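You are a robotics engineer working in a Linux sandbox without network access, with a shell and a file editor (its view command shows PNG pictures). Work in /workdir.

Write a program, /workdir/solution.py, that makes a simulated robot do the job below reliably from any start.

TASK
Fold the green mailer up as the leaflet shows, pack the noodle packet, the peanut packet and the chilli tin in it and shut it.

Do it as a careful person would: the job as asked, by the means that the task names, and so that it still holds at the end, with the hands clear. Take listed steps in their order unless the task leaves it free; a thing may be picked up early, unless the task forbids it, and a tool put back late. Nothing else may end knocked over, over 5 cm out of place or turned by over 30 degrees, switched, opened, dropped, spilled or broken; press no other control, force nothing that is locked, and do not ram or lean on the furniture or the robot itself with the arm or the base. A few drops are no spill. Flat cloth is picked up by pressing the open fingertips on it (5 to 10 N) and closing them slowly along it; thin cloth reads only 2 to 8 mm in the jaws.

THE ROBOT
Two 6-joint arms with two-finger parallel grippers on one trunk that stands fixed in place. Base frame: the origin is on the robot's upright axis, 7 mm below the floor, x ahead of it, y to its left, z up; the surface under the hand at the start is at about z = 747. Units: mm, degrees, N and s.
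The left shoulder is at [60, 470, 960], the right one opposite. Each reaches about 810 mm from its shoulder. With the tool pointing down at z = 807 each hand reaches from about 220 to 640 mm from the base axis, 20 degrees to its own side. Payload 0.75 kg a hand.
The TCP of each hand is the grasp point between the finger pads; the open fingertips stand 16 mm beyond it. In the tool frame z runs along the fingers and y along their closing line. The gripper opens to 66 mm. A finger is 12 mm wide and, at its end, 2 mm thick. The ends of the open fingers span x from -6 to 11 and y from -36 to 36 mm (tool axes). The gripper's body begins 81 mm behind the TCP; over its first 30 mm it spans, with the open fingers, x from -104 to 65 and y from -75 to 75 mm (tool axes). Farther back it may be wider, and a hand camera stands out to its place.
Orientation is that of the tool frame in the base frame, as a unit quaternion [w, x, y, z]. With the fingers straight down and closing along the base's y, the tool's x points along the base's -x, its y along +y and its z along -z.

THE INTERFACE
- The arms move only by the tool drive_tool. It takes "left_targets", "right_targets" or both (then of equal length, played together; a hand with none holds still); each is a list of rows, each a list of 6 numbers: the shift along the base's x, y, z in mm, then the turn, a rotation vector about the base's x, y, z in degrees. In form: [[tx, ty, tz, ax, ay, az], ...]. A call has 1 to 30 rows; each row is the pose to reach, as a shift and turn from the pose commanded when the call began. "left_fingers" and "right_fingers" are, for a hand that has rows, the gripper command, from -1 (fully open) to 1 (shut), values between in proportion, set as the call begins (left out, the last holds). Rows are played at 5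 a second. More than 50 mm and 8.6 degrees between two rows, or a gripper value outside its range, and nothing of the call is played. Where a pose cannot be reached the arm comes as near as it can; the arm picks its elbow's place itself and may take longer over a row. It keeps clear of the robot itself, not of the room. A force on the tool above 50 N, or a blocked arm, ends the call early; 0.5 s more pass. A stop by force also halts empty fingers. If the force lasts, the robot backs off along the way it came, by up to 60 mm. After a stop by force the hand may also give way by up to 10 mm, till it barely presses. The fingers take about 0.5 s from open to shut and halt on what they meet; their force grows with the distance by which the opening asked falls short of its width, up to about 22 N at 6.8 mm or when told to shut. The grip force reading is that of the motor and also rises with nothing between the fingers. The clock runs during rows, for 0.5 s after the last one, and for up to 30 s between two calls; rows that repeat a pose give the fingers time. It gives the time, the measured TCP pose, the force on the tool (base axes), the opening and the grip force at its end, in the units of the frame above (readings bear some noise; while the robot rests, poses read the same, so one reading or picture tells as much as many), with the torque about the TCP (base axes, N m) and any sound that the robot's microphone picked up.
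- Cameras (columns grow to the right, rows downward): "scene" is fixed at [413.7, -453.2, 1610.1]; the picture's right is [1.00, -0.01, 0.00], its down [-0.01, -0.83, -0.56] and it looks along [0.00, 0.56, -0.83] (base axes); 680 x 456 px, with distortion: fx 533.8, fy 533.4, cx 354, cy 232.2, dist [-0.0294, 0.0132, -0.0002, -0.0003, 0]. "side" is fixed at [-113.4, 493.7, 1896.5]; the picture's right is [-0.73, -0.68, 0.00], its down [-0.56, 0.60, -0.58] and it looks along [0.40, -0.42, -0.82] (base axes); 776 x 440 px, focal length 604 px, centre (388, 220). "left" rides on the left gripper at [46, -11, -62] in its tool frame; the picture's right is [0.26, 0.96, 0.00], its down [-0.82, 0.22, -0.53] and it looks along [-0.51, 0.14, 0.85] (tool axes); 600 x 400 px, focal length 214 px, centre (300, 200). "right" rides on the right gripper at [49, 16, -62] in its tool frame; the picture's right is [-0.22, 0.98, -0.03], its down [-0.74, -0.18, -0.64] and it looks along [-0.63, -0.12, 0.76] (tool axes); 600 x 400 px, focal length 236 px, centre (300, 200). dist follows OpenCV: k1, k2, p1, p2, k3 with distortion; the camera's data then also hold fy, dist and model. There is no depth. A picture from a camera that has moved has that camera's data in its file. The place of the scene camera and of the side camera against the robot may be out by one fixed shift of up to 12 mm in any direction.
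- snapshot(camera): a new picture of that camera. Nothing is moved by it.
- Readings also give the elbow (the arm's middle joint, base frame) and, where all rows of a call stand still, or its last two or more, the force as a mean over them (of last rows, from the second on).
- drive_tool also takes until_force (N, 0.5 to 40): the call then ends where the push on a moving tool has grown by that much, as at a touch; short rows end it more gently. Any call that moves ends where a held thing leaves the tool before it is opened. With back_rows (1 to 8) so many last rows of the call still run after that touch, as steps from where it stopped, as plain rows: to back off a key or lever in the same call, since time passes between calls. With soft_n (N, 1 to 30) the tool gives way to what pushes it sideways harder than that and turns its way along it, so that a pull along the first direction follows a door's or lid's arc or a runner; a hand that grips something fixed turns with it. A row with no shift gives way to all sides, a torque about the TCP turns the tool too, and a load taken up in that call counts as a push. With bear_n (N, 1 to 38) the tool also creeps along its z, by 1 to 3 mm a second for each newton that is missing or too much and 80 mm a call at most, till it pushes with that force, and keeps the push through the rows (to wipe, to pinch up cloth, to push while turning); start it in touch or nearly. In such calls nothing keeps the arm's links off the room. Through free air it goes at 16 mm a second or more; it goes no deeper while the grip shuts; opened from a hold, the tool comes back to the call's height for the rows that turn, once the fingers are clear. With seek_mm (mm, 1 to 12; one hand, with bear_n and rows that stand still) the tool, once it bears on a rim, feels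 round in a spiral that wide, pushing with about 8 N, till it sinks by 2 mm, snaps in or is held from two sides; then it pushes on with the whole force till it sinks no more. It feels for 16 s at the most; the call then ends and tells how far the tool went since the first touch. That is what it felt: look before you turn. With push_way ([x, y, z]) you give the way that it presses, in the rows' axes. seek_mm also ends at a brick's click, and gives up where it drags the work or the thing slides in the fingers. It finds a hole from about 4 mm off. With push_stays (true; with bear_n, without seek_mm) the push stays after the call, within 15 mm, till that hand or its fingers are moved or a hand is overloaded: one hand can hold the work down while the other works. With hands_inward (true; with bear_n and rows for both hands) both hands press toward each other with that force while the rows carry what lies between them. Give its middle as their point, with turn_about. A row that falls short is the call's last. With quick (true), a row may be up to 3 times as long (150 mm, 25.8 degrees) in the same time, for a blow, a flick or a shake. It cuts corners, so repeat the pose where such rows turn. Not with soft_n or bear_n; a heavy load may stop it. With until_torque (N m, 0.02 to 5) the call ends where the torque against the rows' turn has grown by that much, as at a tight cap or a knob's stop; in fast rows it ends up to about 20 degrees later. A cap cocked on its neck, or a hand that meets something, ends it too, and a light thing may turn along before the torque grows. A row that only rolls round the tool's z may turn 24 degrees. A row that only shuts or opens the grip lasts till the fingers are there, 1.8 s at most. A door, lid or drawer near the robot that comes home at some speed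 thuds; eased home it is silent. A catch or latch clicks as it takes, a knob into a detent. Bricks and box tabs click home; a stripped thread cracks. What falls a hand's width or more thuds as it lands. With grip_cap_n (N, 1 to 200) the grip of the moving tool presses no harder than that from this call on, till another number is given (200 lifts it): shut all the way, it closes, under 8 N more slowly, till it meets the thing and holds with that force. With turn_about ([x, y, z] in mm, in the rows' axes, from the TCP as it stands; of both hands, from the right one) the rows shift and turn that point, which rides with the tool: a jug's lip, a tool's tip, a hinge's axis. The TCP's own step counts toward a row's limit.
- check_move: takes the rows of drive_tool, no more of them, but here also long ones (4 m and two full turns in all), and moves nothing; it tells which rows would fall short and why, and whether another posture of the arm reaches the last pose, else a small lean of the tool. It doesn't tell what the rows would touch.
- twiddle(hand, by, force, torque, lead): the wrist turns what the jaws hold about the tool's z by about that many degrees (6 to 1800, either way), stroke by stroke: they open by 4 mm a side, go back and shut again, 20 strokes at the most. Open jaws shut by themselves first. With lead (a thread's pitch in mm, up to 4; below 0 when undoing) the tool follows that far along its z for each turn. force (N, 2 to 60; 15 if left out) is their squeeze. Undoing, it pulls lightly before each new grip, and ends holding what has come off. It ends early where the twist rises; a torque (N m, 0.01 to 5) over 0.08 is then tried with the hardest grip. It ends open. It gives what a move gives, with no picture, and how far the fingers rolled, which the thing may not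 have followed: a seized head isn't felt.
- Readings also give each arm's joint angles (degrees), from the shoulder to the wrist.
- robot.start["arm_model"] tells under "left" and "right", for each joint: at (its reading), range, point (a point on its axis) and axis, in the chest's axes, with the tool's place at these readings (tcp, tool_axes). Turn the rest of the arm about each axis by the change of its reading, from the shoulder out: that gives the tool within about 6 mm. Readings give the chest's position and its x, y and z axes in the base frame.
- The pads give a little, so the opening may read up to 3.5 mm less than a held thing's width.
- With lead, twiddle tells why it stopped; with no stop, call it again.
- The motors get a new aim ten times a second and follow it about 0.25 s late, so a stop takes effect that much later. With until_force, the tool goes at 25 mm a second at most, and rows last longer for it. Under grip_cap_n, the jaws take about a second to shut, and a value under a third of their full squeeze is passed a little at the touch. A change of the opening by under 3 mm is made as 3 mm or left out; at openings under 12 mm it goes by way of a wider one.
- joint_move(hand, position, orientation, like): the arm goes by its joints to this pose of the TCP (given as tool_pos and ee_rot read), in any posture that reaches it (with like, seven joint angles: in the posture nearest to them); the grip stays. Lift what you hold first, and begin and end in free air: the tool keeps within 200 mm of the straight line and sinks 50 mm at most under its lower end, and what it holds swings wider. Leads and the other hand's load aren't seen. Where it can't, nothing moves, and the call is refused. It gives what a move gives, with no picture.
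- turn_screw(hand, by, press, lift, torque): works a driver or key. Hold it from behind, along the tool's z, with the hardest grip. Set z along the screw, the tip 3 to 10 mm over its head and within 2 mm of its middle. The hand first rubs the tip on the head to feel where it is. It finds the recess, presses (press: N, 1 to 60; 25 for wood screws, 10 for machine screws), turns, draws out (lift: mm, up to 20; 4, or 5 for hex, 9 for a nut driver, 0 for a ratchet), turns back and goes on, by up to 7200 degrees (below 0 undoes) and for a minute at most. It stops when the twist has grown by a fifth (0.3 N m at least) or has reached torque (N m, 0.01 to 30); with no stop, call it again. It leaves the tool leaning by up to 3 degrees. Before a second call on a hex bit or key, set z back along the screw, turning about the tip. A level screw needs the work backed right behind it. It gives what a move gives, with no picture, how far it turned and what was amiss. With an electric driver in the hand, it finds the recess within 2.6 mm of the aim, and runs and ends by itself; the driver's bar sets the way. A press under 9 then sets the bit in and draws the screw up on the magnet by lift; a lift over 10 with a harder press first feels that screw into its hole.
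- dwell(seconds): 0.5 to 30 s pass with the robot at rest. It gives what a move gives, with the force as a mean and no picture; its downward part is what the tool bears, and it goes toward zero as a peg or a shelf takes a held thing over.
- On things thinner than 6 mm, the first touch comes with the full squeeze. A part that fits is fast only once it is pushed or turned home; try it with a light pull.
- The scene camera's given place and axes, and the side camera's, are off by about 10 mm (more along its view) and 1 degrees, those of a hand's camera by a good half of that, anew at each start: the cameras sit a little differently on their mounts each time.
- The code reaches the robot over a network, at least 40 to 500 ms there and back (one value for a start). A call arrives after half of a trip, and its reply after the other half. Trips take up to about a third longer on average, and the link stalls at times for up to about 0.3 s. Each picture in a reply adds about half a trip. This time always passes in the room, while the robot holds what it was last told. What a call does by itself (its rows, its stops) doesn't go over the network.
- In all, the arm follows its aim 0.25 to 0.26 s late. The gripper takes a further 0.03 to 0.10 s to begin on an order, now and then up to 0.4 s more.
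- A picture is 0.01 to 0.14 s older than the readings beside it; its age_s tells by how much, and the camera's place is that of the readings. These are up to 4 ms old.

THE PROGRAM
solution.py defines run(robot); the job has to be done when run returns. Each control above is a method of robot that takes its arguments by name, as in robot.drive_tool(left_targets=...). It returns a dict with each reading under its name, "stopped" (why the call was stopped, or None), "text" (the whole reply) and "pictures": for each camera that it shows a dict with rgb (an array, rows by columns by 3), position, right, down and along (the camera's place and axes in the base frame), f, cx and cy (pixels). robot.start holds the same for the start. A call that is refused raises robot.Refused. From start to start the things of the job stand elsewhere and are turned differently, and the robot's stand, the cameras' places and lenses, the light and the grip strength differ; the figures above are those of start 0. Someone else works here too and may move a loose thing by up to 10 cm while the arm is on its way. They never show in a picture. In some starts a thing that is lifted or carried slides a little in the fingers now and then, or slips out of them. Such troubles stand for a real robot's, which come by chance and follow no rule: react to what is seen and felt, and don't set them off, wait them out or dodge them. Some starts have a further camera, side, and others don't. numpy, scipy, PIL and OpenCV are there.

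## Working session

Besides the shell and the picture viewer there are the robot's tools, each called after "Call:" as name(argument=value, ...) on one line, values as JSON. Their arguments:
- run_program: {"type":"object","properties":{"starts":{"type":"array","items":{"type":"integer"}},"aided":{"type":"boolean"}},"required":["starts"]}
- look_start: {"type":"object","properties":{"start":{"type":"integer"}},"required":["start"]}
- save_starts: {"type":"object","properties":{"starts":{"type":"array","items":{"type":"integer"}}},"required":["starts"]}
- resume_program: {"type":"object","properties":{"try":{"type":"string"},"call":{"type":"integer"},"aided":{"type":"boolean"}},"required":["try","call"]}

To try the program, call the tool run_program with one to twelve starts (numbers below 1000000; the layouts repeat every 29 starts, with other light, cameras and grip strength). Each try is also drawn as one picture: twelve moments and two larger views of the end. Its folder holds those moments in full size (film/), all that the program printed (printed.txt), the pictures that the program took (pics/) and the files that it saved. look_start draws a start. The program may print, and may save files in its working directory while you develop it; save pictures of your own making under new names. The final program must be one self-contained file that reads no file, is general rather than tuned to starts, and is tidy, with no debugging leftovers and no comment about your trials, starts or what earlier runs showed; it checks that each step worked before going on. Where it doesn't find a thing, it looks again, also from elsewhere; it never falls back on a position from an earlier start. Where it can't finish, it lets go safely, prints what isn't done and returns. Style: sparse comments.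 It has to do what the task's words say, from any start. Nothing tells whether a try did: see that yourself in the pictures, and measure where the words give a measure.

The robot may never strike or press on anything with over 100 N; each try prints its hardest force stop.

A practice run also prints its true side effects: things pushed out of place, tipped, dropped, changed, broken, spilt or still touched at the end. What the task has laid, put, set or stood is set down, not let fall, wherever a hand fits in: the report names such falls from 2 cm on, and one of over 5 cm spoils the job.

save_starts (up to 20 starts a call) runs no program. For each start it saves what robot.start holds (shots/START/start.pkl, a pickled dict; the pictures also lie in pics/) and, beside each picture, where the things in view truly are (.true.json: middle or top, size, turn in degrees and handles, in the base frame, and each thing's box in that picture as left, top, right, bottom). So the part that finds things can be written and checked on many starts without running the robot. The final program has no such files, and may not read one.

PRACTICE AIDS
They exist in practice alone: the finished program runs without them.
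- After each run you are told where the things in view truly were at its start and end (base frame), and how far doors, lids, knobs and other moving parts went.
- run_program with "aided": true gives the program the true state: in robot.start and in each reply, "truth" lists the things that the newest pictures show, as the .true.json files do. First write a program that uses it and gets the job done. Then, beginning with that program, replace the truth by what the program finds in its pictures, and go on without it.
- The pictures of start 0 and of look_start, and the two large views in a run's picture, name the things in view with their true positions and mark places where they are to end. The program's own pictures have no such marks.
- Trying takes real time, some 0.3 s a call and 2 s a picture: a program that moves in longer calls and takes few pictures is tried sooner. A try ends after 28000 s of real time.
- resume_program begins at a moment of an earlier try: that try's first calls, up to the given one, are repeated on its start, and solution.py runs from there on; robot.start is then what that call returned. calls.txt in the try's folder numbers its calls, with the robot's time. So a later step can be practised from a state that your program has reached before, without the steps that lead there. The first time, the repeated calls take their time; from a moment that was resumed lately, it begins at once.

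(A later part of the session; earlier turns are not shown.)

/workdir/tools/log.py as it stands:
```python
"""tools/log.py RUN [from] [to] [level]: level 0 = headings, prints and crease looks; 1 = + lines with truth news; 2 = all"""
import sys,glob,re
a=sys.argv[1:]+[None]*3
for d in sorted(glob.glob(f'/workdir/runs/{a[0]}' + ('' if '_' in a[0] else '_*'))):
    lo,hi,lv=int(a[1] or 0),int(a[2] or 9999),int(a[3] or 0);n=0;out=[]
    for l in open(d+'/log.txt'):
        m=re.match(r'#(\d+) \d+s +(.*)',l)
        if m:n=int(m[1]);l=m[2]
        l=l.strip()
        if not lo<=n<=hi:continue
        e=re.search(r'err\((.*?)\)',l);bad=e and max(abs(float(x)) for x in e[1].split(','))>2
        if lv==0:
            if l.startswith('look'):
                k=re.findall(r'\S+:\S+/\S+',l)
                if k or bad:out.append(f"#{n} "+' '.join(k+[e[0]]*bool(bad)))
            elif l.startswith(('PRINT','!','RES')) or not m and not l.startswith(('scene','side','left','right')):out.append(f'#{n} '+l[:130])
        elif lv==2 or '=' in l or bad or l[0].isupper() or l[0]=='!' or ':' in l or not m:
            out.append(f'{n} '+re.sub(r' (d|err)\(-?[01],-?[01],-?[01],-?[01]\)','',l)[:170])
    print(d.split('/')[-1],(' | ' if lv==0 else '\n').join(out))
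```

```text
truly, at the end (base frame, mm): green mailer middle [368.0, -65.0, 739.0], turned -99.0 degrees; noodle packet middle [373.0, -71.0, 767.0], turned -99.0 degrees; green mailer inside top [372.0, -66.0, 741.0], turned -99.0 degrees; peanut packet middle [379.0, -40.0, 749.0], turned -9.0 degrees; chilli tin middle [365.0, -105.0, 749.0], turned 4.0 degrees; napkin middle [530.0, 354.0, 754.0], its own corners [[564.0, 394.0, 756.0], [618.0, 267.0, 747.0], [472.0, 299.0, 738.0], [441.0, 445.0, 738.0]], 25% lying open; green mailer right wall top middle [354.0, -154.0, 803.0], turned to 83.3 degrees (shut 90.0, open 0.0); green mailer right outer wall middle [353.0, -157.0, 771.0], turned to 89.6 degrees (shut 90.0, open 0.0); green mailer right back ear middle [384.0, -159.0, 769.0], turned to 89.5 degrees (shut 90.0, open 0.0); green mailer right inner wall middle [354.0, -151.0, 772.0], turned to 96.7 degrees (shut 90.0, open 0.0); green mailer right lid wing middle [356.0, -144.0, 777.0], turned to 95.7 degrees (shut 90.0, open 0.0); green mailer right front ear middle [322.0, -149.0, 770.0], turned to 89.5 degrees (shut 90.0, open 0.0); small goods board middle [506.0, 165.0, 742.0], turned -99.0 degrees; green mailer lid middle [368.0, -65.0, 800.0], turned to 91.4 degrees (shut 90.0, open 0.0); green mailer back wall middle [423.0, -74.0, 771.0], turned to 91.0 degrees (shut 90.0, open 0.0); green mailer tuck flap middle [315.0, -57.0, 770.0], turned to 88.1 degrees (shut 90.0, open 0.0)
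truly, parts that move: green mailer back wall turns from 90 (shut) to 0 (open) degrees: -0 at the start, -0.1 to 91.2 on the way, 91 at the end; green mailer front wall turns from 90 (shut) to 0 (open) degrees: 0 at the start, 0 to 160.6 on the way, 89.4 at the end; green mailer left outer wall turns from 90 (shut) to 0 (open) degrees: -0 at the start, -0.1 to 90.6 on the way, 89.6 at the end; green mailer left back ear turns from 90 (shut) to 0 (open) degrees: 0 at the start, -49.3 to 172 on the way, 89.5 at the end; green mailer right outer wall turns from 90 (shut) to 0 (open) degrees: -0 at the start, -0 to 90.4 on the way, 89.6 at the end; green mailer right back ear turns from 90 (shut) to 0 (open) degrees: 0 at the start, -49.3 to 172 on the way, 89.5 at the end; green mailer left front ear turns from 90 (shut) to 0 (open) degrees: -0 at the start, -71.7 to 172 on the way, 89.6 at the end; green mailer left wall top turns from 90 (shut) to 0 (open) degrees: 0 at the start, 0 to 96.9 on the way, 84.8 at the end
no side camera
marks 0:0 1:49 2:109 3:150 4:241 5:279 6:335 7:408 8:465 9:491 sim 950 real 1713

start 68: the program ran to its end; ended at 876 s after 570 calls; force stops 0; side effects: none; picture: runs/160_start68/film.png
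truly, at the start (base frame, mm): green mailer middle [339.0, -109.0, 738.0], turned -100.0 degrees; noodle packet middle [369.0, 195.0, 753.0], turned 108.0 degrees; green mailer inside top [342.0, -109.0, 740.0], turned -100.0 degrees; peanut packet middle [457.0, 209.0, 753.0], turned -47.0 degrees; chilli tin middle [541.0, 237.0, 753.0], turned 171.0 degrees; small goods board middle [443.0, 211.0, 741.0], turned -89.0 degrees; green mailer front wall middle [252.0, -93.0, 738.0], turned to 0.0 degrees (shut 90.0, open 0.0); green mailer back wall middle [425.0, -124.0, 738.0], turned to -0.0 degrees (shut 90.0, open 0.0); green mailer right outer wall middle [317.0, -232.0, 738.0], turned to -0.0 degrees (shut 90.0, open 0.0); green mailer right front ear middle [233.0, -207.0, 738.0], turned to -0.0 degrees (shut 90.0, open 0.0); green mailer right back ear middle [404.0, -237.0, 738.0], turned to 0.0 degrees (shut 90.0, open 0.0); green mailer right wall top middle [310.0, -266.0, 738.0], turned to 0.0 degrees (shut 90.0, open 0.0); green mailer left outer wall middle [361.0, 14.0, 738.0], turned to -0.0 degrees (shut 90.0, open 0.0); napkin middle [571.0, 391.0, 753.0], its own corners [[602.0, 433.0, 755.0], [663.0, 309.0, 746.0], [516.0, 333.0, 737.0], [477.0, 477.0, 737.0]], 25% lying open; green mailer left inner wall middle [373.0, 82.0, 738.0], turned to 0.0 degrees (shut 90.0, open 0.0); green mailer left front ear middle [273.0, 20.0, 738.0], turned to -0.0 degrees (shut 90.0, open 0.0)
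truly, at the end (base frame, mm): green mailer middle [366.0, -52.0, 738.0], turned -99.0 degrees; noodle packet middle [369.0, -62.0, 765.0], turned 79.0 degrees; green mailer inside top [370.0, -52.0, 740.0], turned -99.0 degrees; peanut packet middle [373.0, -26.0, 748.0], turned 171.0 degrees; napkin middle [571.0, 391.0, 753.0], its own corners [[602.0, 433.0, 755.0], [663.0, 309.0, 746.0], [516.0, 333.0, 737.0], [477.0, 477.0, 737.0]], 25% lying open; green mailer right wall top middle [351.0, -141.0, 801.0], turned to 86.2 degrees (shut 90.0, open 0.0); small goods board middle [443.0, 211.0, 741.0], turned -89.0 degrees; green mailer right outer wall middle [351.0, -144.0, 770.0], turned to 89.6 degrees (shut 90.0, open 0.0); green mailer right inner wall middle [352.0, -137.0, 771.0], turned to 93.2 degrees (shut 90.0, open 0.0); green mailer lid middle [366.0, -52.0, 799.0], turned to 91.2 degrees (shut 90.0, open 0.0); green mailer back wall middle [421.0, -61.0, 770.0], turned to 91.2 degrees (shut 90.0, open 0.0); green mailer left wall top middle [380.0, 37.0, 801.0], turned to 87.0 degrees (shut 90.0, open 0.0); green mailer tuck flap middle [313.0, -43.0, 769.0], turned to 88.4 degrees (shut 90.0, open 0.0); green mailer front wall middle [310.0, -43.0, 769.0], turned to 89.2 degrees (shut 90.0, open 0.0)
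truly, parts that move: green mailer front wall turns from 90 (shut) to 0 (open) degrees: 0 at the start, 0 to 158.2 on the way, 89.2 at the end; green mailer back wall turns from 90 (shut) to 0 (open) degrees: -0 at the start, -0.1 to 91.2 on the way, 91.2 at the end; green mailer right outer wall turns from 90 (shut) to 0 (open) degrees: -0 at the start, -0.9 to 90.4 on the way, 89.6 at the end; green mailer right front ear turns from 90 (shut) to 0 (open) degrees: -0 at the start, -29.7 to 172 on the way, 89.5 at the end; green mailer right back ear turns from 90 (shut) to 0 (open) degrees: 0 at the start, -20.4 to 172 on the way, 89.5 at the end; green mailer right wall top turns from 90 (shut) to 0 (open) degrees: 0 at the start, 0 to 99.5 on the way, 86.2 at the end; green mailer left outer wall turns from 90 (shut) to 0 (open) degrees: -0 at the start, -0.3 to 90.5 on the way, 89.6 at the end; green mailer left inner wall turns from 90 (shut) to 0 (open) degrees: 0 at the start, 0 to 110.6 on the way, 92.4 at the end
packing the chilli tin: the fingers lost their hold
marks 0:0 1:54 2:123 3:169 4:270 5:314 6:386 7:479 8:538 9:566 sim 876 real 1603
```

```bash
cd /workdir; for s in 58 25 37; do for k in Ltop Rtop; do echo $s $k $(grep -oE "^#[0-9]+.* $k=[0-9]+|STEP [0-9]|! click" runs/160_start$s/log.txt | sed -E 's/^#([0-9]+).*=([0-9]+)/\1:\2/; s/STEP /S/; s/! click/CL/' | tr '\n' ' ' | sed 's/.*S4//'); done; done;  python3 tools/log.py 160_start2 160 203 1 | cut -c1-190
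```

```text
58 Ltop 267:8 271:11 272:61 273:79 274:82 279:80 280:62 282:78 284:80 286:78 S5 CL S6 S7 S8 479:76
58 Rtop CL S5 321:8 325:13 326:62 327:81 328:99 332:82 333:65 335:81 S6 S7 S8
25 Ltop 294:8 299:12 300:62 301:81 302:95 308:72 310:81 S5 CL 372:83 S6 S7 S8
25 Rtop CL S5 354:8 359:14 360:66 361:83 362:99 367:78 368:81 369:68 371:80 S6 S7 S8
37 Ltop 526:8 531:16 533:43 535:41 541:47 546:73 547:96 548:98 553:73 554:78 555:65 556:61 557:76 558:70 559:84 564:82 S5 596:84 CL S6 S7 821:86 S8
37 Rtop CL S5 596:8 600:12 601:62 602:83 603:99 608:76 609:81 610:62 611:59 612:76 613:64 614:82 S6 627:79 S7 S8
160_start2 160 r(-50,29,61) e(4,-1,3) L(6,2,-3) w44 M=379,-69,732,0,0 front=77 Louter=-0
162 r(6,30,25) e(7,0,-2) L(1,-4,-4) w33 front=161 Rfe=-72 Lfe=-72
163 r(-53,30,96) e(0,0,-2) L(0,1,0) w34 front=93 Rfe=-39 Lfe=-39
170 look (383,-65,732,0) front:94/93
170 STEP 3 folding the ears in
170 CREASE right back ear
172 r(88,-118,9) e(2,-1,-0) L(3,3,-0) w0 Rbe=-5
173 r(25,-75,18) e(1,-2,-1) L(0,1,-0) w0 back=79 Rbe=123
174 r(37,-165,29) e(1,0,0) L(-1,-1,3) w0 Rbe=68
179 look (384,-65,732,0) Rbe:69/68 front:90/93
179 CREASE right front ear
181 r(-91,-113,11) e(-2,0,2) L(0,-1,1) w0 Rfe=-16
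182 !  stopped in row 14 (right hand): the force on the tool passed its limit at 61 N (the readings are from after the stop); the commanded pose is now the measured one M=379
182 PRINT folding the right front ear: stopped in row 14 (right hand): the force on the tool passed its limit at 61 N (the readings are from after the stop); the commanded po
183 r(-54,-131,52) e(-20,22,-7) L(-1,-22,21) w66 F31 M=390,-76,747,5,9 Rfe=17 Rtop=1 Louter=9 Lbe=-27
184 l(13,101,5) e(-1,-5,-0) L(-7,10,-21) w40 F38 M=392,-81,747,6,10
185 !  stopped (right hand): the force on the tool passed its limit at 54 N (the readings are from after the stop); the commanded pose is now the measured one M=353,-152,823,
187 go2 r(-200,-228,280) e(1,1,3) L(-1,-2,-0) w66 M=207,-230,886,-24,89 front=63 Linner=4 Rfe=24 Router=-0 Ltop=7 back=70 Louter=-2 Lbe=-15 Lwing=10
192 ? the right upper arm leant on something, up to 13 N M=318,-324,862,-46,104 front=77 Rfe=5 back=90
198 PRINT STUCK step 3: the mailer does not look as it should
203 PRINT marks 0:0 1:54 2:129 3:170 sim 360 real 542
```

```bash
cd /workdir && python3 tools/log.py 160_start52 48 290 0 | cut -c1-900; python3 tools/log.py 160_start61 51 70 2 | tail -n +9 | cut -c1-150;  python3 tools/log.py 160_start42 49 110 1 | tail -n +4 | cut -c1-150
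```

```text
160_start52 #78 Rwing:14/15 | #111 Rwing:23/23 | #136 back:43/43 | #174 back:78/79 | #204 PRINT folding the front: the fingers lost their hold | #210 front:0/0 | #217 PRINT folding the front: the fingers lost their hold | #223 front:0/0 | #229 PRINT folding the front: the fingers lost their hold | #235 front:-0/0 | #249 front:0/0 | #264 front:4/5 | #279 front:75/87 | #279 PRINT STUCK step 2: the front does not stay folded | #286 PRINT marks 0:0 1:48 2:174 sim 550 real 851
51 STEP 1 raising the back wall
51 PLACE (296,-133,748,-12)
52 go1 l(65,212,71) e(-1,-1,1) L(-3,1,1) w66
53 l(-1,206,67) e(0,-1,-3) L(3,-1,-1) w0 M=280,-161,749,-19,0
56 look (280,-161,748,-19)
57 go1 l(-139,587,212) e(0,0,1) L(1,0,-2) w0
57 ! refused
58 ? right hand out of reach, approached as far as the arm can: row 27 (row 27: the arm would meet the robot's body; short by 4.0 mm and 2.0 degrees)
60 go2 r(-2,-240,70) e(1,0,0) L(-1,0,-1) w66
60 go3 r(-2,-240,70) e(1,0,0) L(-1,0,-1) w66
61 ? right hand out of reach, approached as far as the arm can: row 5 (row 5: the arm would meet the robot's body; short by 14.0 mm and 1.0 degrees)
61 r(-4,-240,70) e(0,0,0) L(0,0,0) w0
61 PRINT STUCK step 1: row 5 (row 5: the arm would meet the robot's body; short by 14.0 mm and 1.0 degrees)
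62 r(-4,-240,70) e(0,0,0) L(0,0,-0) w0
63 r(1,-233,99) e(-1,0,-0) L(1,1,-1) w0
64 go1 r(148,-245,211) e(0,-1,-1) L(0,1,1) w0
64 PRINT marks 0:0 1:51 sim 117 real 119
49 scene -10.0 -10.9 27.8 -0.5 0.2 0.2
49 right -1.2 -0.2 -0.0 2.8 1.7 -3.8 1.0 0.6 1.4 -0.5 -0.1 -0.2
49 left 1.5 0.0 0.1 -2.7 -1.5 -1.5 8.2 7.4 -4.2 0.3 -0.3 -0.3
49 STEP 1 raising the back wall
49 PLACE (375,-209,747,14)
51 r(-50,149,68) e(0,-2,-2) L(-1,-4,3) w0 M=367,-216,746,-12,0
56 l(-6,206,68) e(0,1,-2) L(0,0,0) w0 M=344,-224,746,0,0
58 CREASE right wing
58 PLACE (412,-187,747,3)
61 r(32,-205,70) e(0,0,-0) L(1,1,-2) w0 M=344,-198,746,0,0
74 r(188,-105,6) e(1,0,-1) L(-1,3,1) w52 M=346,-198,746,1,0 Rwing=4
75 r(184,-108,3) e(-3,0,-1) L(1,0,-2) w66 Rwing=1
76 r(184,-103,2) e(-3,3,-2) L(-2,2,-1) w55 M=345,-196,746,1,0
77 r(185,-93,44) e(-2,4,-2) L(0,1,1) w34 M=345,-191,746,3,0
81 look (343,-192,747,2) d(1,7,0,3) Rwing:-0/0
81 PLACE (400,-194,747,4)
87 r(165,108,68) e(0,0,-2) L(1,1,-0) w0 M=355,-196,746,-3,0
102 r(189,-108,7) e(2,-3,-0) L(-2,3,1) w47 Rwing=3
103 r(185,-110,3) e(-2,-2,-1) L(0,1,-2) w66 Rwing=1
104 r(186,-104,2) e(-1,1,-2) L(-4,1,-0) w50 M=356,-194,746,-1,0
105 r(189,-104,43) e(2,-8,-2) L(0,4,-0) w33 M=358,-194,757,0,7 Lfe=6 Louter=7 Lbe=7 lid=3 Lwing=4 Rwing=14
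106 r(186,-112,72) e(-1,0,-1) L(0,0,1) w66 M=358,-194,746,0,0 Lfe=1 Louter=0 Lbe=-0 lid=0 Lwing=1 Rwing=-0
109 look (355,-195,747,-1) d(3,1,0,2) Rwing:0/-0
```

```bash
cd /workdir && cat src/1_arms.py src/2_model.py
```

```text
"""Folds the green mailer, packs the three goods in it and shuts it.

Units are mm, degrees and N. The mailer's frame has its origin in the middle of the base panel,
u toward the lid and v to the left. A hand's pose is that of its shut fingertips.
"""
import re
from collections import namedtuple
from contextlib import suppress
from itertools import product

import cv2
import numpy as np
from scipy.signal import fftconvolve
from scipy.spatial import cKDTree
from scipy.spatial.distance import cdist
from scipy.spatial.transform import Rotation

X, Y, Z = np.eye(3)
U, V = X, Y
SIGN = {"left": 1, "right": -1}
OTHER = {"left": "right", "right": "left"}
Pose = namedtuple("Pose", "p R push", defaults=(np.zeros(6),))


class Stuck(Exception):
    """A step cannot go on."""


def sin(deg):
    return np.sin(np.radians(deg))


def cos(deg):
    return np.cos(np.radians(deg))


def atan2(y, x):
    return np.degrees(np.arctan2(y, x))


def norm(v):
    return np.linalg.norm(v, axis=-1)


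def unit(v):
    return v / (norm(v)[..., None] + 1e-12)


def rot(axis, deg):
    x, y, z = axis
    K = np.array([[0, -z, y], [z, 0, -x], [-y, x, 0]], float)
    a = np.radians(deg)[..., None, None]
    return np.eye(3) + np.sin(a) * K + (1 - np.cos(a)) * (K @ K)


def turned(R, v):
    return (R @ np.asarray(v)[..., None])[..., 0]


def expm(deg):
    return rot(unit(deg), norm(deg))


def logm(R):
    return Rotation.from_matrix(R).as_rotvec(degrees=True)


def ori(azimuth, tilt, roll):
    """Fingers tilted from straight down toward an azimuth; at roll 0 they close on a level line."""
    return rot(Z, azimuth) @ rot(Y, -tilt) @ rot(Z, roll) @ np.diag([-1.0, 1, -1])


def touch(point, R, finger=0, force=(0, 0, 0)):
    """The pose in which the fingertip that is `finger` mm along the closing line pushes on a point."""
    lever = R[:, 1] * finger
    return Pose(np.asarray(point, float) - lever, R, np.r_[force, np.cross(lever, force)])


def between(a, b, step, turn):
    w = logm(b.R @ a.R.T)
    n = int(max(1, np.ceil(norm(b.p - a.p) / step), np.ceil(norm(w) / turn)))
    return [Pose(a.p + (b.p - a.p) * k, expm(w * k) @ a.R, a.push + (b.push - a.push) * k)
            for k in np.arange(1, n + 1) / n]


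# ---------------------------------------------------------------- arms

JOINTS = [0, 1, 3, 4, 5, 6]
TIP = np.array([3.5, 0.0, 15.5])
STIFFNESS = np.radians([70e3, 175e3, 240e3, 60e3, 135e3, 14e3])
FRICTION = np.array([0.26, 0.66, 0.42, 0.2, 0.15, 0.35])
SAG = np.array([[0, 3.6, 0, 0, 0, 0], [0, 1.45, 1.8, 0, 0, 0], [0, 0.9, 0.9, 2.6, 1.9, 0], [0, 0, 0, 0, 0, -1.8]])

# Balls (x, y, z, radius) about the TCP that cover a finger and the rest of the hand.
FINGER = np.array([(3.5, 1, 11, 5), (3.5, 2, 1, 8), (-2, 5, -12, 9), (9, 5, -12, 9), (-6, 10, -28, 12),
                   (13, 10, -28, 12), (-9, 15, -46, 16), (16, 15, -46, 16), (-7, 20, -65, 18), (14, 20, -65, 18)])
PALM = np.array([(x, y, -88, 19) for x in (-9, 22) for y in range(-60, 61, 30)]
                + [(-92, 0, -108, 24), (-92, 0, -130, 24), (-70, 0, -108, 24), (-50, 0, -128, 26)]
                + [(0, 0, z, 38) for z in (-130, -165, -200)])


class Chain:
    """The kinematics of one arm; every method takes arrays of postures or poses too."""

    def __init__(self, start, side):
        model = start["arm_model"][side]
        origin = np.array(start["chest position"])
        self.at = np.array(model["at"])[JOINTS]
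        self.low, self.high = np.array(model["range"])[JOINTS].T
        self.points = np.array(model["point"])[JOINTS] + origin
        self.axes = unit(np.array(model["axis"])[JOINTS])
        self.tcp = np.array(model["tcp"]) + origin
        self.R = Rotation.from_matrix(np.array(model["tool_axes"]).T).as_matrix()
        tcp, self.level, points, axes = self.fk(np.array([0, 0, 90.0, 0, 0, 0]))
        self.shoulder = points[1]
        self.upper, self.fore = points[2] - points[1], points[4] - points[2]
        self.length = norm(self.upper) + norm(self.fore)
        self.hand = (tcp - points[4]) @ self.level
        self.signs = np.sign(axes[range(6), [2, 1, 1, 0, 1, 0]])

    def fk(self, q):
        """The TCP's place and axes, and a point on each joint's axis and its direction."""
        R, t = np.broadcast_to(np.eye(3), q.shape[:-1] + (3, 3)), np.zeros(3)
        points, axes = [], []
        for j, (point, axis) in enumerate(zip(self.points, self.axes)):
            points.append(R @ point + t)
            axes.append(R @ axis)
            R = R @ rot(axis, q[..., j] - self.at[j])
            t = points[-1] - R @ point
        return R @ self.tcp + t, R @ self.R, np.stack(points, -2), np.stack(axes, -2)

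    def steps(self, a, b):
        """How many rows it takes from one posture to another."""
        ends = [Pose(*self.fk(q)[:2]) for q in (a, b)]
        return max(len(between(*ends, 45, 8)), int(abs(b[3] - a[3]) / 7) + 1)

    def ik(self, p, R):
        """Both postures of the wrist, along the first axis."""
        w = p - R @ self.hand - self.shoulder
        a, b, c = norm(self.upper), norm(self.fore), norm(w)
        yaw, rise = atan2(w[..., 1], w[..., 0]), np.arcsin(w[..., 2] / c)
        upper = rise + np.arccos(np.clip((a * a + c * c - b * b) / (2 * a * c), -1, 1))
        fore = rise - np.arccos(np.clip((b * b + c * c - a * a) / (2 * b * c), -1, 1))
        lift = atan2(self.upper[2], self.upper[0]) - np.degrees(upper)
        pitch = atan2(self.fore[2], self.fore[0]) - np.degrees(fore)
        M = np.swapaxes(rot(Z, yaw) @ rot(Y, pitch), -1, -2) @ R @ self.level.T
        bend = np.degrees(np.arccos(np.clip(M[..., 0, 0], -1, 1)))
        return self.signs * np.array([
            np.stack([yaw, lift, 90 + pitch - lift, atan2(s * M[..., 1, 0], -s * M[..., 2, 0]), s * bend,
                      atan2(s * M[..., 0, 1], s * M[..., 0, 2])], -1) for s in (1, -1)])


class Arm:
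    """One arm with its joint offsets, sag, friction and give."""

    def __init__(self, start, side):
        self.side = side
        self.chain = Chain(start, side)
        self.offset = np.zeros(6)
        self.carried = np.zeros((0, 4))
        self.overloads = 0
        self.read(start)
        self.rest()
        p, R = self.chain.fk(self.q)[:2]
        self.lens = (np.array(start["pictures"][side]["position"]) - p) @ R

    def read(self, reply):
        rounded = np.array(reply[self.side + "_joint angles"])[JOINTS]
        p, _, points, axes = self.chain.fk(rounded)
        J = np.radians(np.cross(axes, p - points)).T
        self.q = rounded + J.T @ np.linalg.solve(J @ J.T + np.eye(3), reply[self.side + "_tool_pos"] - p)
        self.width, self.felt = reply[self.side + "_width"], norm(reply[self.side + "_contact_force"])

    def note(self, state):
        self.q_aim, self.q_cmd, self.lead, self.push = state

    def rest(self):
        self.note((self.q, self.q - self.sag(self.q), np.zeros(6), np.zeros(6)))

    def pinches(self):
        return 0.5 < self.width < 25

    def wrist(self):
        return int(self.q[4] * self.chain.signs[4] < 0)

    def sag(self, q):
        p, R, points, axes = self.chain.fk(q)
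        links = [points[2] - points[1], points[4] - points[2], p - points[4], 100 * R[:, 0]]
        return np.sum(np.cross(links, -1e-3 * Z) @ axes.T * SAG, 0)

    def give(self, q, push):
        p, R, points, axes = self.chain.fk(q)
        return (np.cross(axes, p + R @ TIP - points) @ push[:3] + axes @ push[3:]) / STIFFNESS

    def digs(self, q, way):
        """Whether the drag on a fingertip that slides along the table wedges it against the table."""
        p, R, points, axes = self.chain.fk(q)
        lever = np.cross(axes, p + R @ TIP - points)
        return lever[:, 2] / STIFFNESS @ lever @ (way - 0.02 * Z) > 0

    def load(self):
        """The force with which the hand pushes, from how far its joints trail their aims."""
        p, R, points, axes = self.chain.fk(self.q)
        lever = np.cross(axes, p + R @ TIP - points) / (STIFFNESS * FRICTION)[:, None]
        trail = self.q_aim + self.give(self.q_aim, self.push) - self.q
        return np.linalg.lstsq(lever, trail / FRICTION, rcond=None)[0]

    def tip_at(self, q):
        p, R = self.chain.fk(q + self.offset)[:2]
        return Pose(p + R @ TIP, R)

    def pose(self):
        return self.tip_at(self.q)

    def aim(self):
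        return self.tip_at(self.q_aim)._replace(push=self.push)

    def postures(self, p, R):
        return self.chain.ik(p - R @ TIP, R) - self.offset

    def ease(self, p, R):
        """For each posture of the wrist, the joint path through the poses and its room to the joints' limits."""
        q = np.unwrap(self.postures(p, R), period=360, axis=-2)
        room = np.minimum(q - self.chain.low, self.chain.high - q).min(-2)
        rolls = np.maximum(room[..., [3, 5]].min(-1), (12 - 1.5 * np.abs(q[..., 4]).min(-1)).clip(-10))
        reach = self.chain.length - norm(p - R @ (TIP + self.chain.hand) - self.chain.shoulder).max(-1)
        return q, np.minimum(np.minimum(rolls, reach / 2), room[..., [0, 1, 2, 4]].min(-1))

    def solve(self, pose, near):
        """The posture for a pose; at gimbal lock or a joint's limit the hand's direction gives way a little."""
        limits = self.chain.low + 1.5, self.chain.high - 1.5
        q, stiff, rest = near.clip(*limits), np.full(6, 0.05), near
        for _ in range(6):
            p, R, points, axes = self.chain.fk(q + self.offset)
            tip, inside = p + R @ TIP, q.clip(*limits)
            stiff, rest = np.where(q == inside, stiff, 30), np.where(q == inside, rest, inside)
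            J = np.vstack([np.radians(np.cross(axes, tip - points)).T, axes.T, np.diag(stiff)])
            error = np.r_[pose.p - tip, logm(pose.R @ R.T), stiff * (rest - q)]
            q = q + np.linalg.lstsq(J, error, rcond=None)[0].clip(-15, 15)
        if norm(error[:6]) > 9:
            raise Stuck(f"the {self.side} hand does not reach {np.round(pose.p)}")
        return q

    def follow(self, poses):
        """The joint path through the poses that goes on from the present posture."""
        path = [(self.q_aim, self.push)]
        for pose in poses:
            path.append((self.solve(pose, path[-1][0]), pose.push))
        return path[1:]

    def commands(self, path):
        """Motor aims that lead each joint by its friction and hold it up against its sag."""
        out, lead = [], self.lead
        at = self.q_aim + self.give(self.q_aim, self.push) if self.push.any() else self.q
        for q, push in path:
            free = q + self.give(q, push)
            moves = np.abs(free - at) > 0.04
            lead, at = np.where(moves, np.sign(free - at), lead), np.where(moves, free, at)
            out.append((q, (free - self.sag(q) + lead * FRICTION).clip(self.chain.low + 0.3, self.chain.high - 0.3), lead, push))
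        return out

    def balls(self, q, width=None):
        """Middles and radii of balls that cover the fingers, the hand, its load and the arm."""
        p, R, points, _ = self.chain.fk(q + self.offset)
        finger = FINGER + [0, (self.width if width is None else width) / 2, 0, 0]
        hand = np.vstack([finger, finger * [1, -1, 1, 1], PALM, [*self.lens - 8 * Z, 25], self.carried])
        shares = np.linspace(0, 0.84, 6)[:, None]
        links = [points[..., [a], :] * (1 - shares) + points[..., [b], :] * shares for a, b in ((2, 4), (2, 1))]
        middles = [p[..., None, :] + hand[:, :3] @ np.swapaxes(R, -1, -2), links[0], links[1][..., 1:4, :]]
        return np.concatenate(middles, -2), np.r_[hand[:, 3], np.full(9, 48.0)]


class Body:
    """Drives both arms along joint paths."""

    def __init__(self, robot):
        self.robot = robot
        self.arms = {side: Arm(robot.start, side) for side in SIGN}
        self.clicks = 0

    def take(self, reply):
        self.clicks += str(reply.get("heard")).count("click")
        for arm in self.arms.values():
            arm.read(reply)
        return reply

    def swing(self, side, q, push=np.zeros(6)):
        """Goes to a posture on a straight line in joint space."""
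        arm = self.arms[side]
        state = arm.commands([(q, push)])[0]
        p, R = arm.chain.fk(state[1])[:2]
        try:
            reply = self.take(self.robot.joint_move(
                hand=side, position=p.tolist(), like=np.insert(state[1], 2, 0).tolist(),
                orientation=np.roll(Rotation.from_matrix(R).as_quat(), 1).tolist()))
        except self.robot.Refused:
            return self.play({side: [(k, push) for k in np.linspace(arm.q_aim, q, int(norm(q - arm.q_aim) / 4) + 2)]})
        if reply["stopped"]:
            for arm in self.arms.values():
                arm.rest()
            raise Stuck(f"the {side} arm met something")
        arm.note(state)

    def rows(self, paths):
        """For each row and hand the state that it leads to, in steps that the robot's solver can follow."""
        count = max(map(len, paths.values()))
        plans = {s: self.arms[s].commands(path + path[-1:] * (count - len(path))) for s, path in paths.items()}
        rows, last = [], {s: self.arms[s].q_cmd for s in plans}
        for i in range(count):
            goals = {s: plan[i][1] for s, plan in plans.items()}
            parts = max(self.arms[s].chain.steps(last[s], goals[s]) for s in plans)
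            for k in np.arange(1, parts + 1) / parts:
                rows.append({s: (plan[i][0], last[s] + k * (goals[s] - last[s]), *plan[i][2:]) for s, plan in plans.items()})
            last = goals
        return rows

    def drive(self, rows, **args):
        """Plays rows in one call; tells how many were played and what ended it early."""
        for s in rows[0]:
            p, R = self.arms[s].chain.fk(np.array([self.arms[s].q_cmd] + [row[s][1] for row in rows]))[:2]
            args[s + "_targets"] = np.c_[p[1:] - p[0], logm(R[1:] @ R[0].T)].tolist()
        try:
            reply = self.take(self.robot.drive_tool(**args))
        except self.robot.Refused as refusal:
            raise Stuck(refusal) from None
        stopped = reply["stopped"] or "".join(reply[key] for key in reply if "out of reach" in key)
        played = int(re.findall(r"\d+|$", stopped)[0] or 1) if stopped else len(rows)
        for s, state in rows[:played][-1].items():
            self.arms[s].note(state)
        for s in self.arms if reply["stopped"] else rows[0] if stopped else ():
            self.arms[s].rest()
            self.arms[s].overloads += f"{s} hand): the force" in stopped
        return played, stopped

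    def play(self, paths, widths=None, cap=None):
        """Plays joint paths, a row a point; the jaws go to `widths` with at most the force `cap`."""
        rows, halts = self.rows(paths), 0
        still = {s: [(arm.q_aim, arm.push)] for s, arm in self.arms.items()}
        args = {s + "_fingers": float(np.clip(1 - w / 33, -1, 1)) for s, w in (widths or {}).items()}
        if args:
            args["grip_cap_n"] = cap or 200
        while rows:
            played, stopped = self.drive(rows[:30], **args)
            last, rows, args, halts = rows[-1:], rows[played:], {}, halts + bool(stopped)
            if halts > 3 or stopped and not re.search("left the tool|from this posture", stopped):
                raise Stuck(stopped)
            if stopped:
                rows = self.rows({**still, **{s: [row[s][::3] for row in rows or last] for s in last[0]}})
# ---------------------------------------------------------------- the mailer and the room

CARD = 3.2
HALF_U, HALF_V, WALL, LID = 56.5, 93.3, 63.0, 109.2
PLATFORM_X, PLATFORM_Z = 183, 839
LEAFLET_LEAN = 28
TABLE, BOARD, THICK, CLUTTER = 741, 8.5, 17.5, 30
Panel = namedtuple("Panel", "parent pivot way outline")


def dieline():
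    """Each panel with a point on its crease, the way it lies from there and its outline on the flat blank."""
    def across(half):
        return half + [(u, -v) for u, v in half[::-1]]

    panels = {
        "base": (None, 0, U, across([(-56.5, 93.3), (56.5, 93.3)])),
        "front": ("base", 56.5, -U, across([(-56.5, 90.5), (-119.4, 90.5), (-119.4, 11), (-111.6, 8), (-108.6, 2)])),
        "back": ("base", 56.5, U, across([(56.5, 90.5), (119.5, 90.5)])),
        "lid": ("back", 119.5, U, across([(119.5, 83), (229.7, 83)])),
        "tuck": ("lid", 228.7, U, across([(228.7, 77.4), (266, 77.4), (276.5, 74.2), (283, 67.7), (286.3, 58)])),
    }
    ear = [(59.5, 90), (58, 138), (61, 142.1), (101.3, 142.4), (115.9, 117), (117.4, 90)]
    wing = [(122, 82), (124, 93), (132.2, 106.8), (146.6, 121.3), (168.3, 136.1), (203.8, 136.1), (223, 82)]
    for side, s in SIGN.items():
        for name, parent, crease, outline in (
                ("outer", "base", 93.3, [(-58, 93.3), (-58, 157), (58, 157), (58, 93.3)]),
                ("top", side + " outer", 156.3, [(-53.6, 156.3), (-53.6, 163.2), (53.6, 163.2), (53.6, 156.3)]),
                ("inner", side + " top", 163.2, [(-53.6, 163.2), (-50.7, 224.6), (50.7, 224.6), (53.6, 163.2)]),
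                ("front ear", "front", 90, [(-u, v) for u, v in ear]),
                ("back ear", "back", 90, ear),
                ("wing", "lid", 82, wing)):
            panels[f"{side} {name}"] = (parent, crease, s * V, [(u, s * v) for u, v in outline])
    return {name: Panel(parent, crease * way, way, np.c_[outline, np.zeros(len(outline))])
            for name, (parent, crease, way, outline) in panels.items()}


PANELS = dieline()
STATE = ["x", "y", "z", "yaw"] + list(PANELS)[1:]


def lineage(name):
    return [name] + lineage(PANELS[name].parent) if name else STATE[:4]


def edge_samples():
    """Points along the panels' edges: the panel's number, the place, the edge's direction and its outward normal."""
    rows = []
    for i, panel in enumerate(PANELS.values()):
        ends = np.roll(panel.outline, -1, 0)
        up = unit(np.cross(panel.outline, ends).sum(0))
        for a, b in zip(panel.outline, ends):
            n = max(1, int(norm(b - a) / 5))
            rows += [np.r_[i, a + (b - a) * (k + 0.5) / n, unit(b - a), np.cross(unit(b - a), up)] for k in range(n)]
    rows = np.array(rows)
    return rows[:, 0].astype(int), rows[:, 1:4], rows[:, 4:7], rows[:, 7:]


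def face_samples():
    rows = []
    for i, panel in enumerate(PANELS.values()):
        outline = panel.outline[:, :2].astype(np.float32)
        grid = product(*(np.arange(a + 5, b, 10.0) for a, b in zip(outline.min(0), outline.max(0))))
        rows += [(i, u, v, 0) for u, v in grid if cv2.pointPolygonTest(outline, (float(u), float(v)), False) > 0]
    rows = np.array(rows)
    return np.r_[rows[:, 0].astype(int), EDGE_PANEL[::2]], np.r_[rows[:, 1:], EDGE_POINT[::2]]


EDGE_PANEL, EDGE_POINT, EDGE_ALONG, EDGE_OUT = edge_samples()
FACE_PANEL, FACE_POINT = face_samples()
MOVED_BY = np.array([[key in lineage(name) for key in STATE] for name in PANELS])


def twist(axis, point):
    """The motion of one degree about a line."""
    return np.radians(np.concatenate([axis, np.cross(point, axis)], -1))


def slide(way):
    return np.concatenate([0 * way, way], -1)


class Mailer:
    """Where the mailer is and how far each crease is folded."""

    def __init__(self, state):
        self.state = np.r_[state, np.zeros(len(STATE) - len(state))]

    def __getitem__(self, key):
        return self.state[STATE.index(key)]

    def __setitem__(self, key, value):
        self.state[STATE.index(key)] = value

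    def fold(self, side, angles):
        for name, angle in angles.items():
            self[f"{side} {name}"] = angle

    def rise(self):
        """The back wall's angle, with the part of it that pictures tend to give to the lid."""
        return self["back"] + 0.6 * max(0, self["lid"])

    def local(self):
        return Mailer(np.r_[0, 0, 0, 0, self.state[4:]])

    def to_base(self, pose):
        R = rot(Z, self["yaw"])
        return Pose(pose.p @ R.T + self.state[:3], R @ pose.R, np.r_[R @ pose.push[:3], R @ pose.push[3:]])

    def from_base(self, pose):
        R = rot(Z, -self["yaw"])
        return Pose(R @ (pose.p - self.state[:3]), R @ pose.R, np.r_[R @ pose.push[:3], R @ pose.push[3:]])

    def holds(self, points):
        return (np.abs((points - self.state[:3]) @ rot(Z, self["yaw"])) < [HALF_U, HALF_V, WALL]).all(-1)

    def frames(self):
        """For each panel the turn and shift that take the flat blank to the base frame."""
        frames = {"base": (rot(Z, self["yaw"]), self.state[:3])}
        for name, angle in zip(STATE[4:], self.state[4:]):
            parent, pivot, way, _ = PANELS[name]
            R, t = frames[parent]
            folded = R @ rot((way[1], -way[0], 0), angle)
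            frames[name] = (folded, t + (R - folded) @ pivot)
        return [np.array(part) for part in zip(*frames.values())]

    def twists(self):
        """How each entry of the state moves the panels that hang on it."""
        R, t = self.frames()
        pivots, ways = (np.array([panel[k] for panel in PANELS.values()]) for k in (1, 2))
        creases = twist(turned(R, np.cross(ways, Z)), turned(R, pivots) + t)
        return np.vstack([slide(np.eye(3)), twist(Z, self.state[:3]), creases[1:]])

    def cloud(self):
        R, t = self.frames()
        return turned(R[FACE_PANEL], FACE_POINT) + t[FACE_PANEL]


class Block(namedtuple("Block", "middle R half")):
    def distance(self, points):
        out = np.abs((points - self.middle) @ self.R) - self.half
        return norm(np.maximum(out, 0)) + np.minimum(out.max(-1), 0)


PLATFORM = Block(np.array([PLATFORM_X - 300, 0, PLATFORM_Z - 30]), np.eye(3), np.array([300, 700, 30]))
MAST = Block(np.array([-100, 0, 1300]), np.eye(3), np.array([190, 150, 500]))
SPACE = Block(np.array([330, 0, 900]), np.eye(3), np.array([530, 680, 550]))
```

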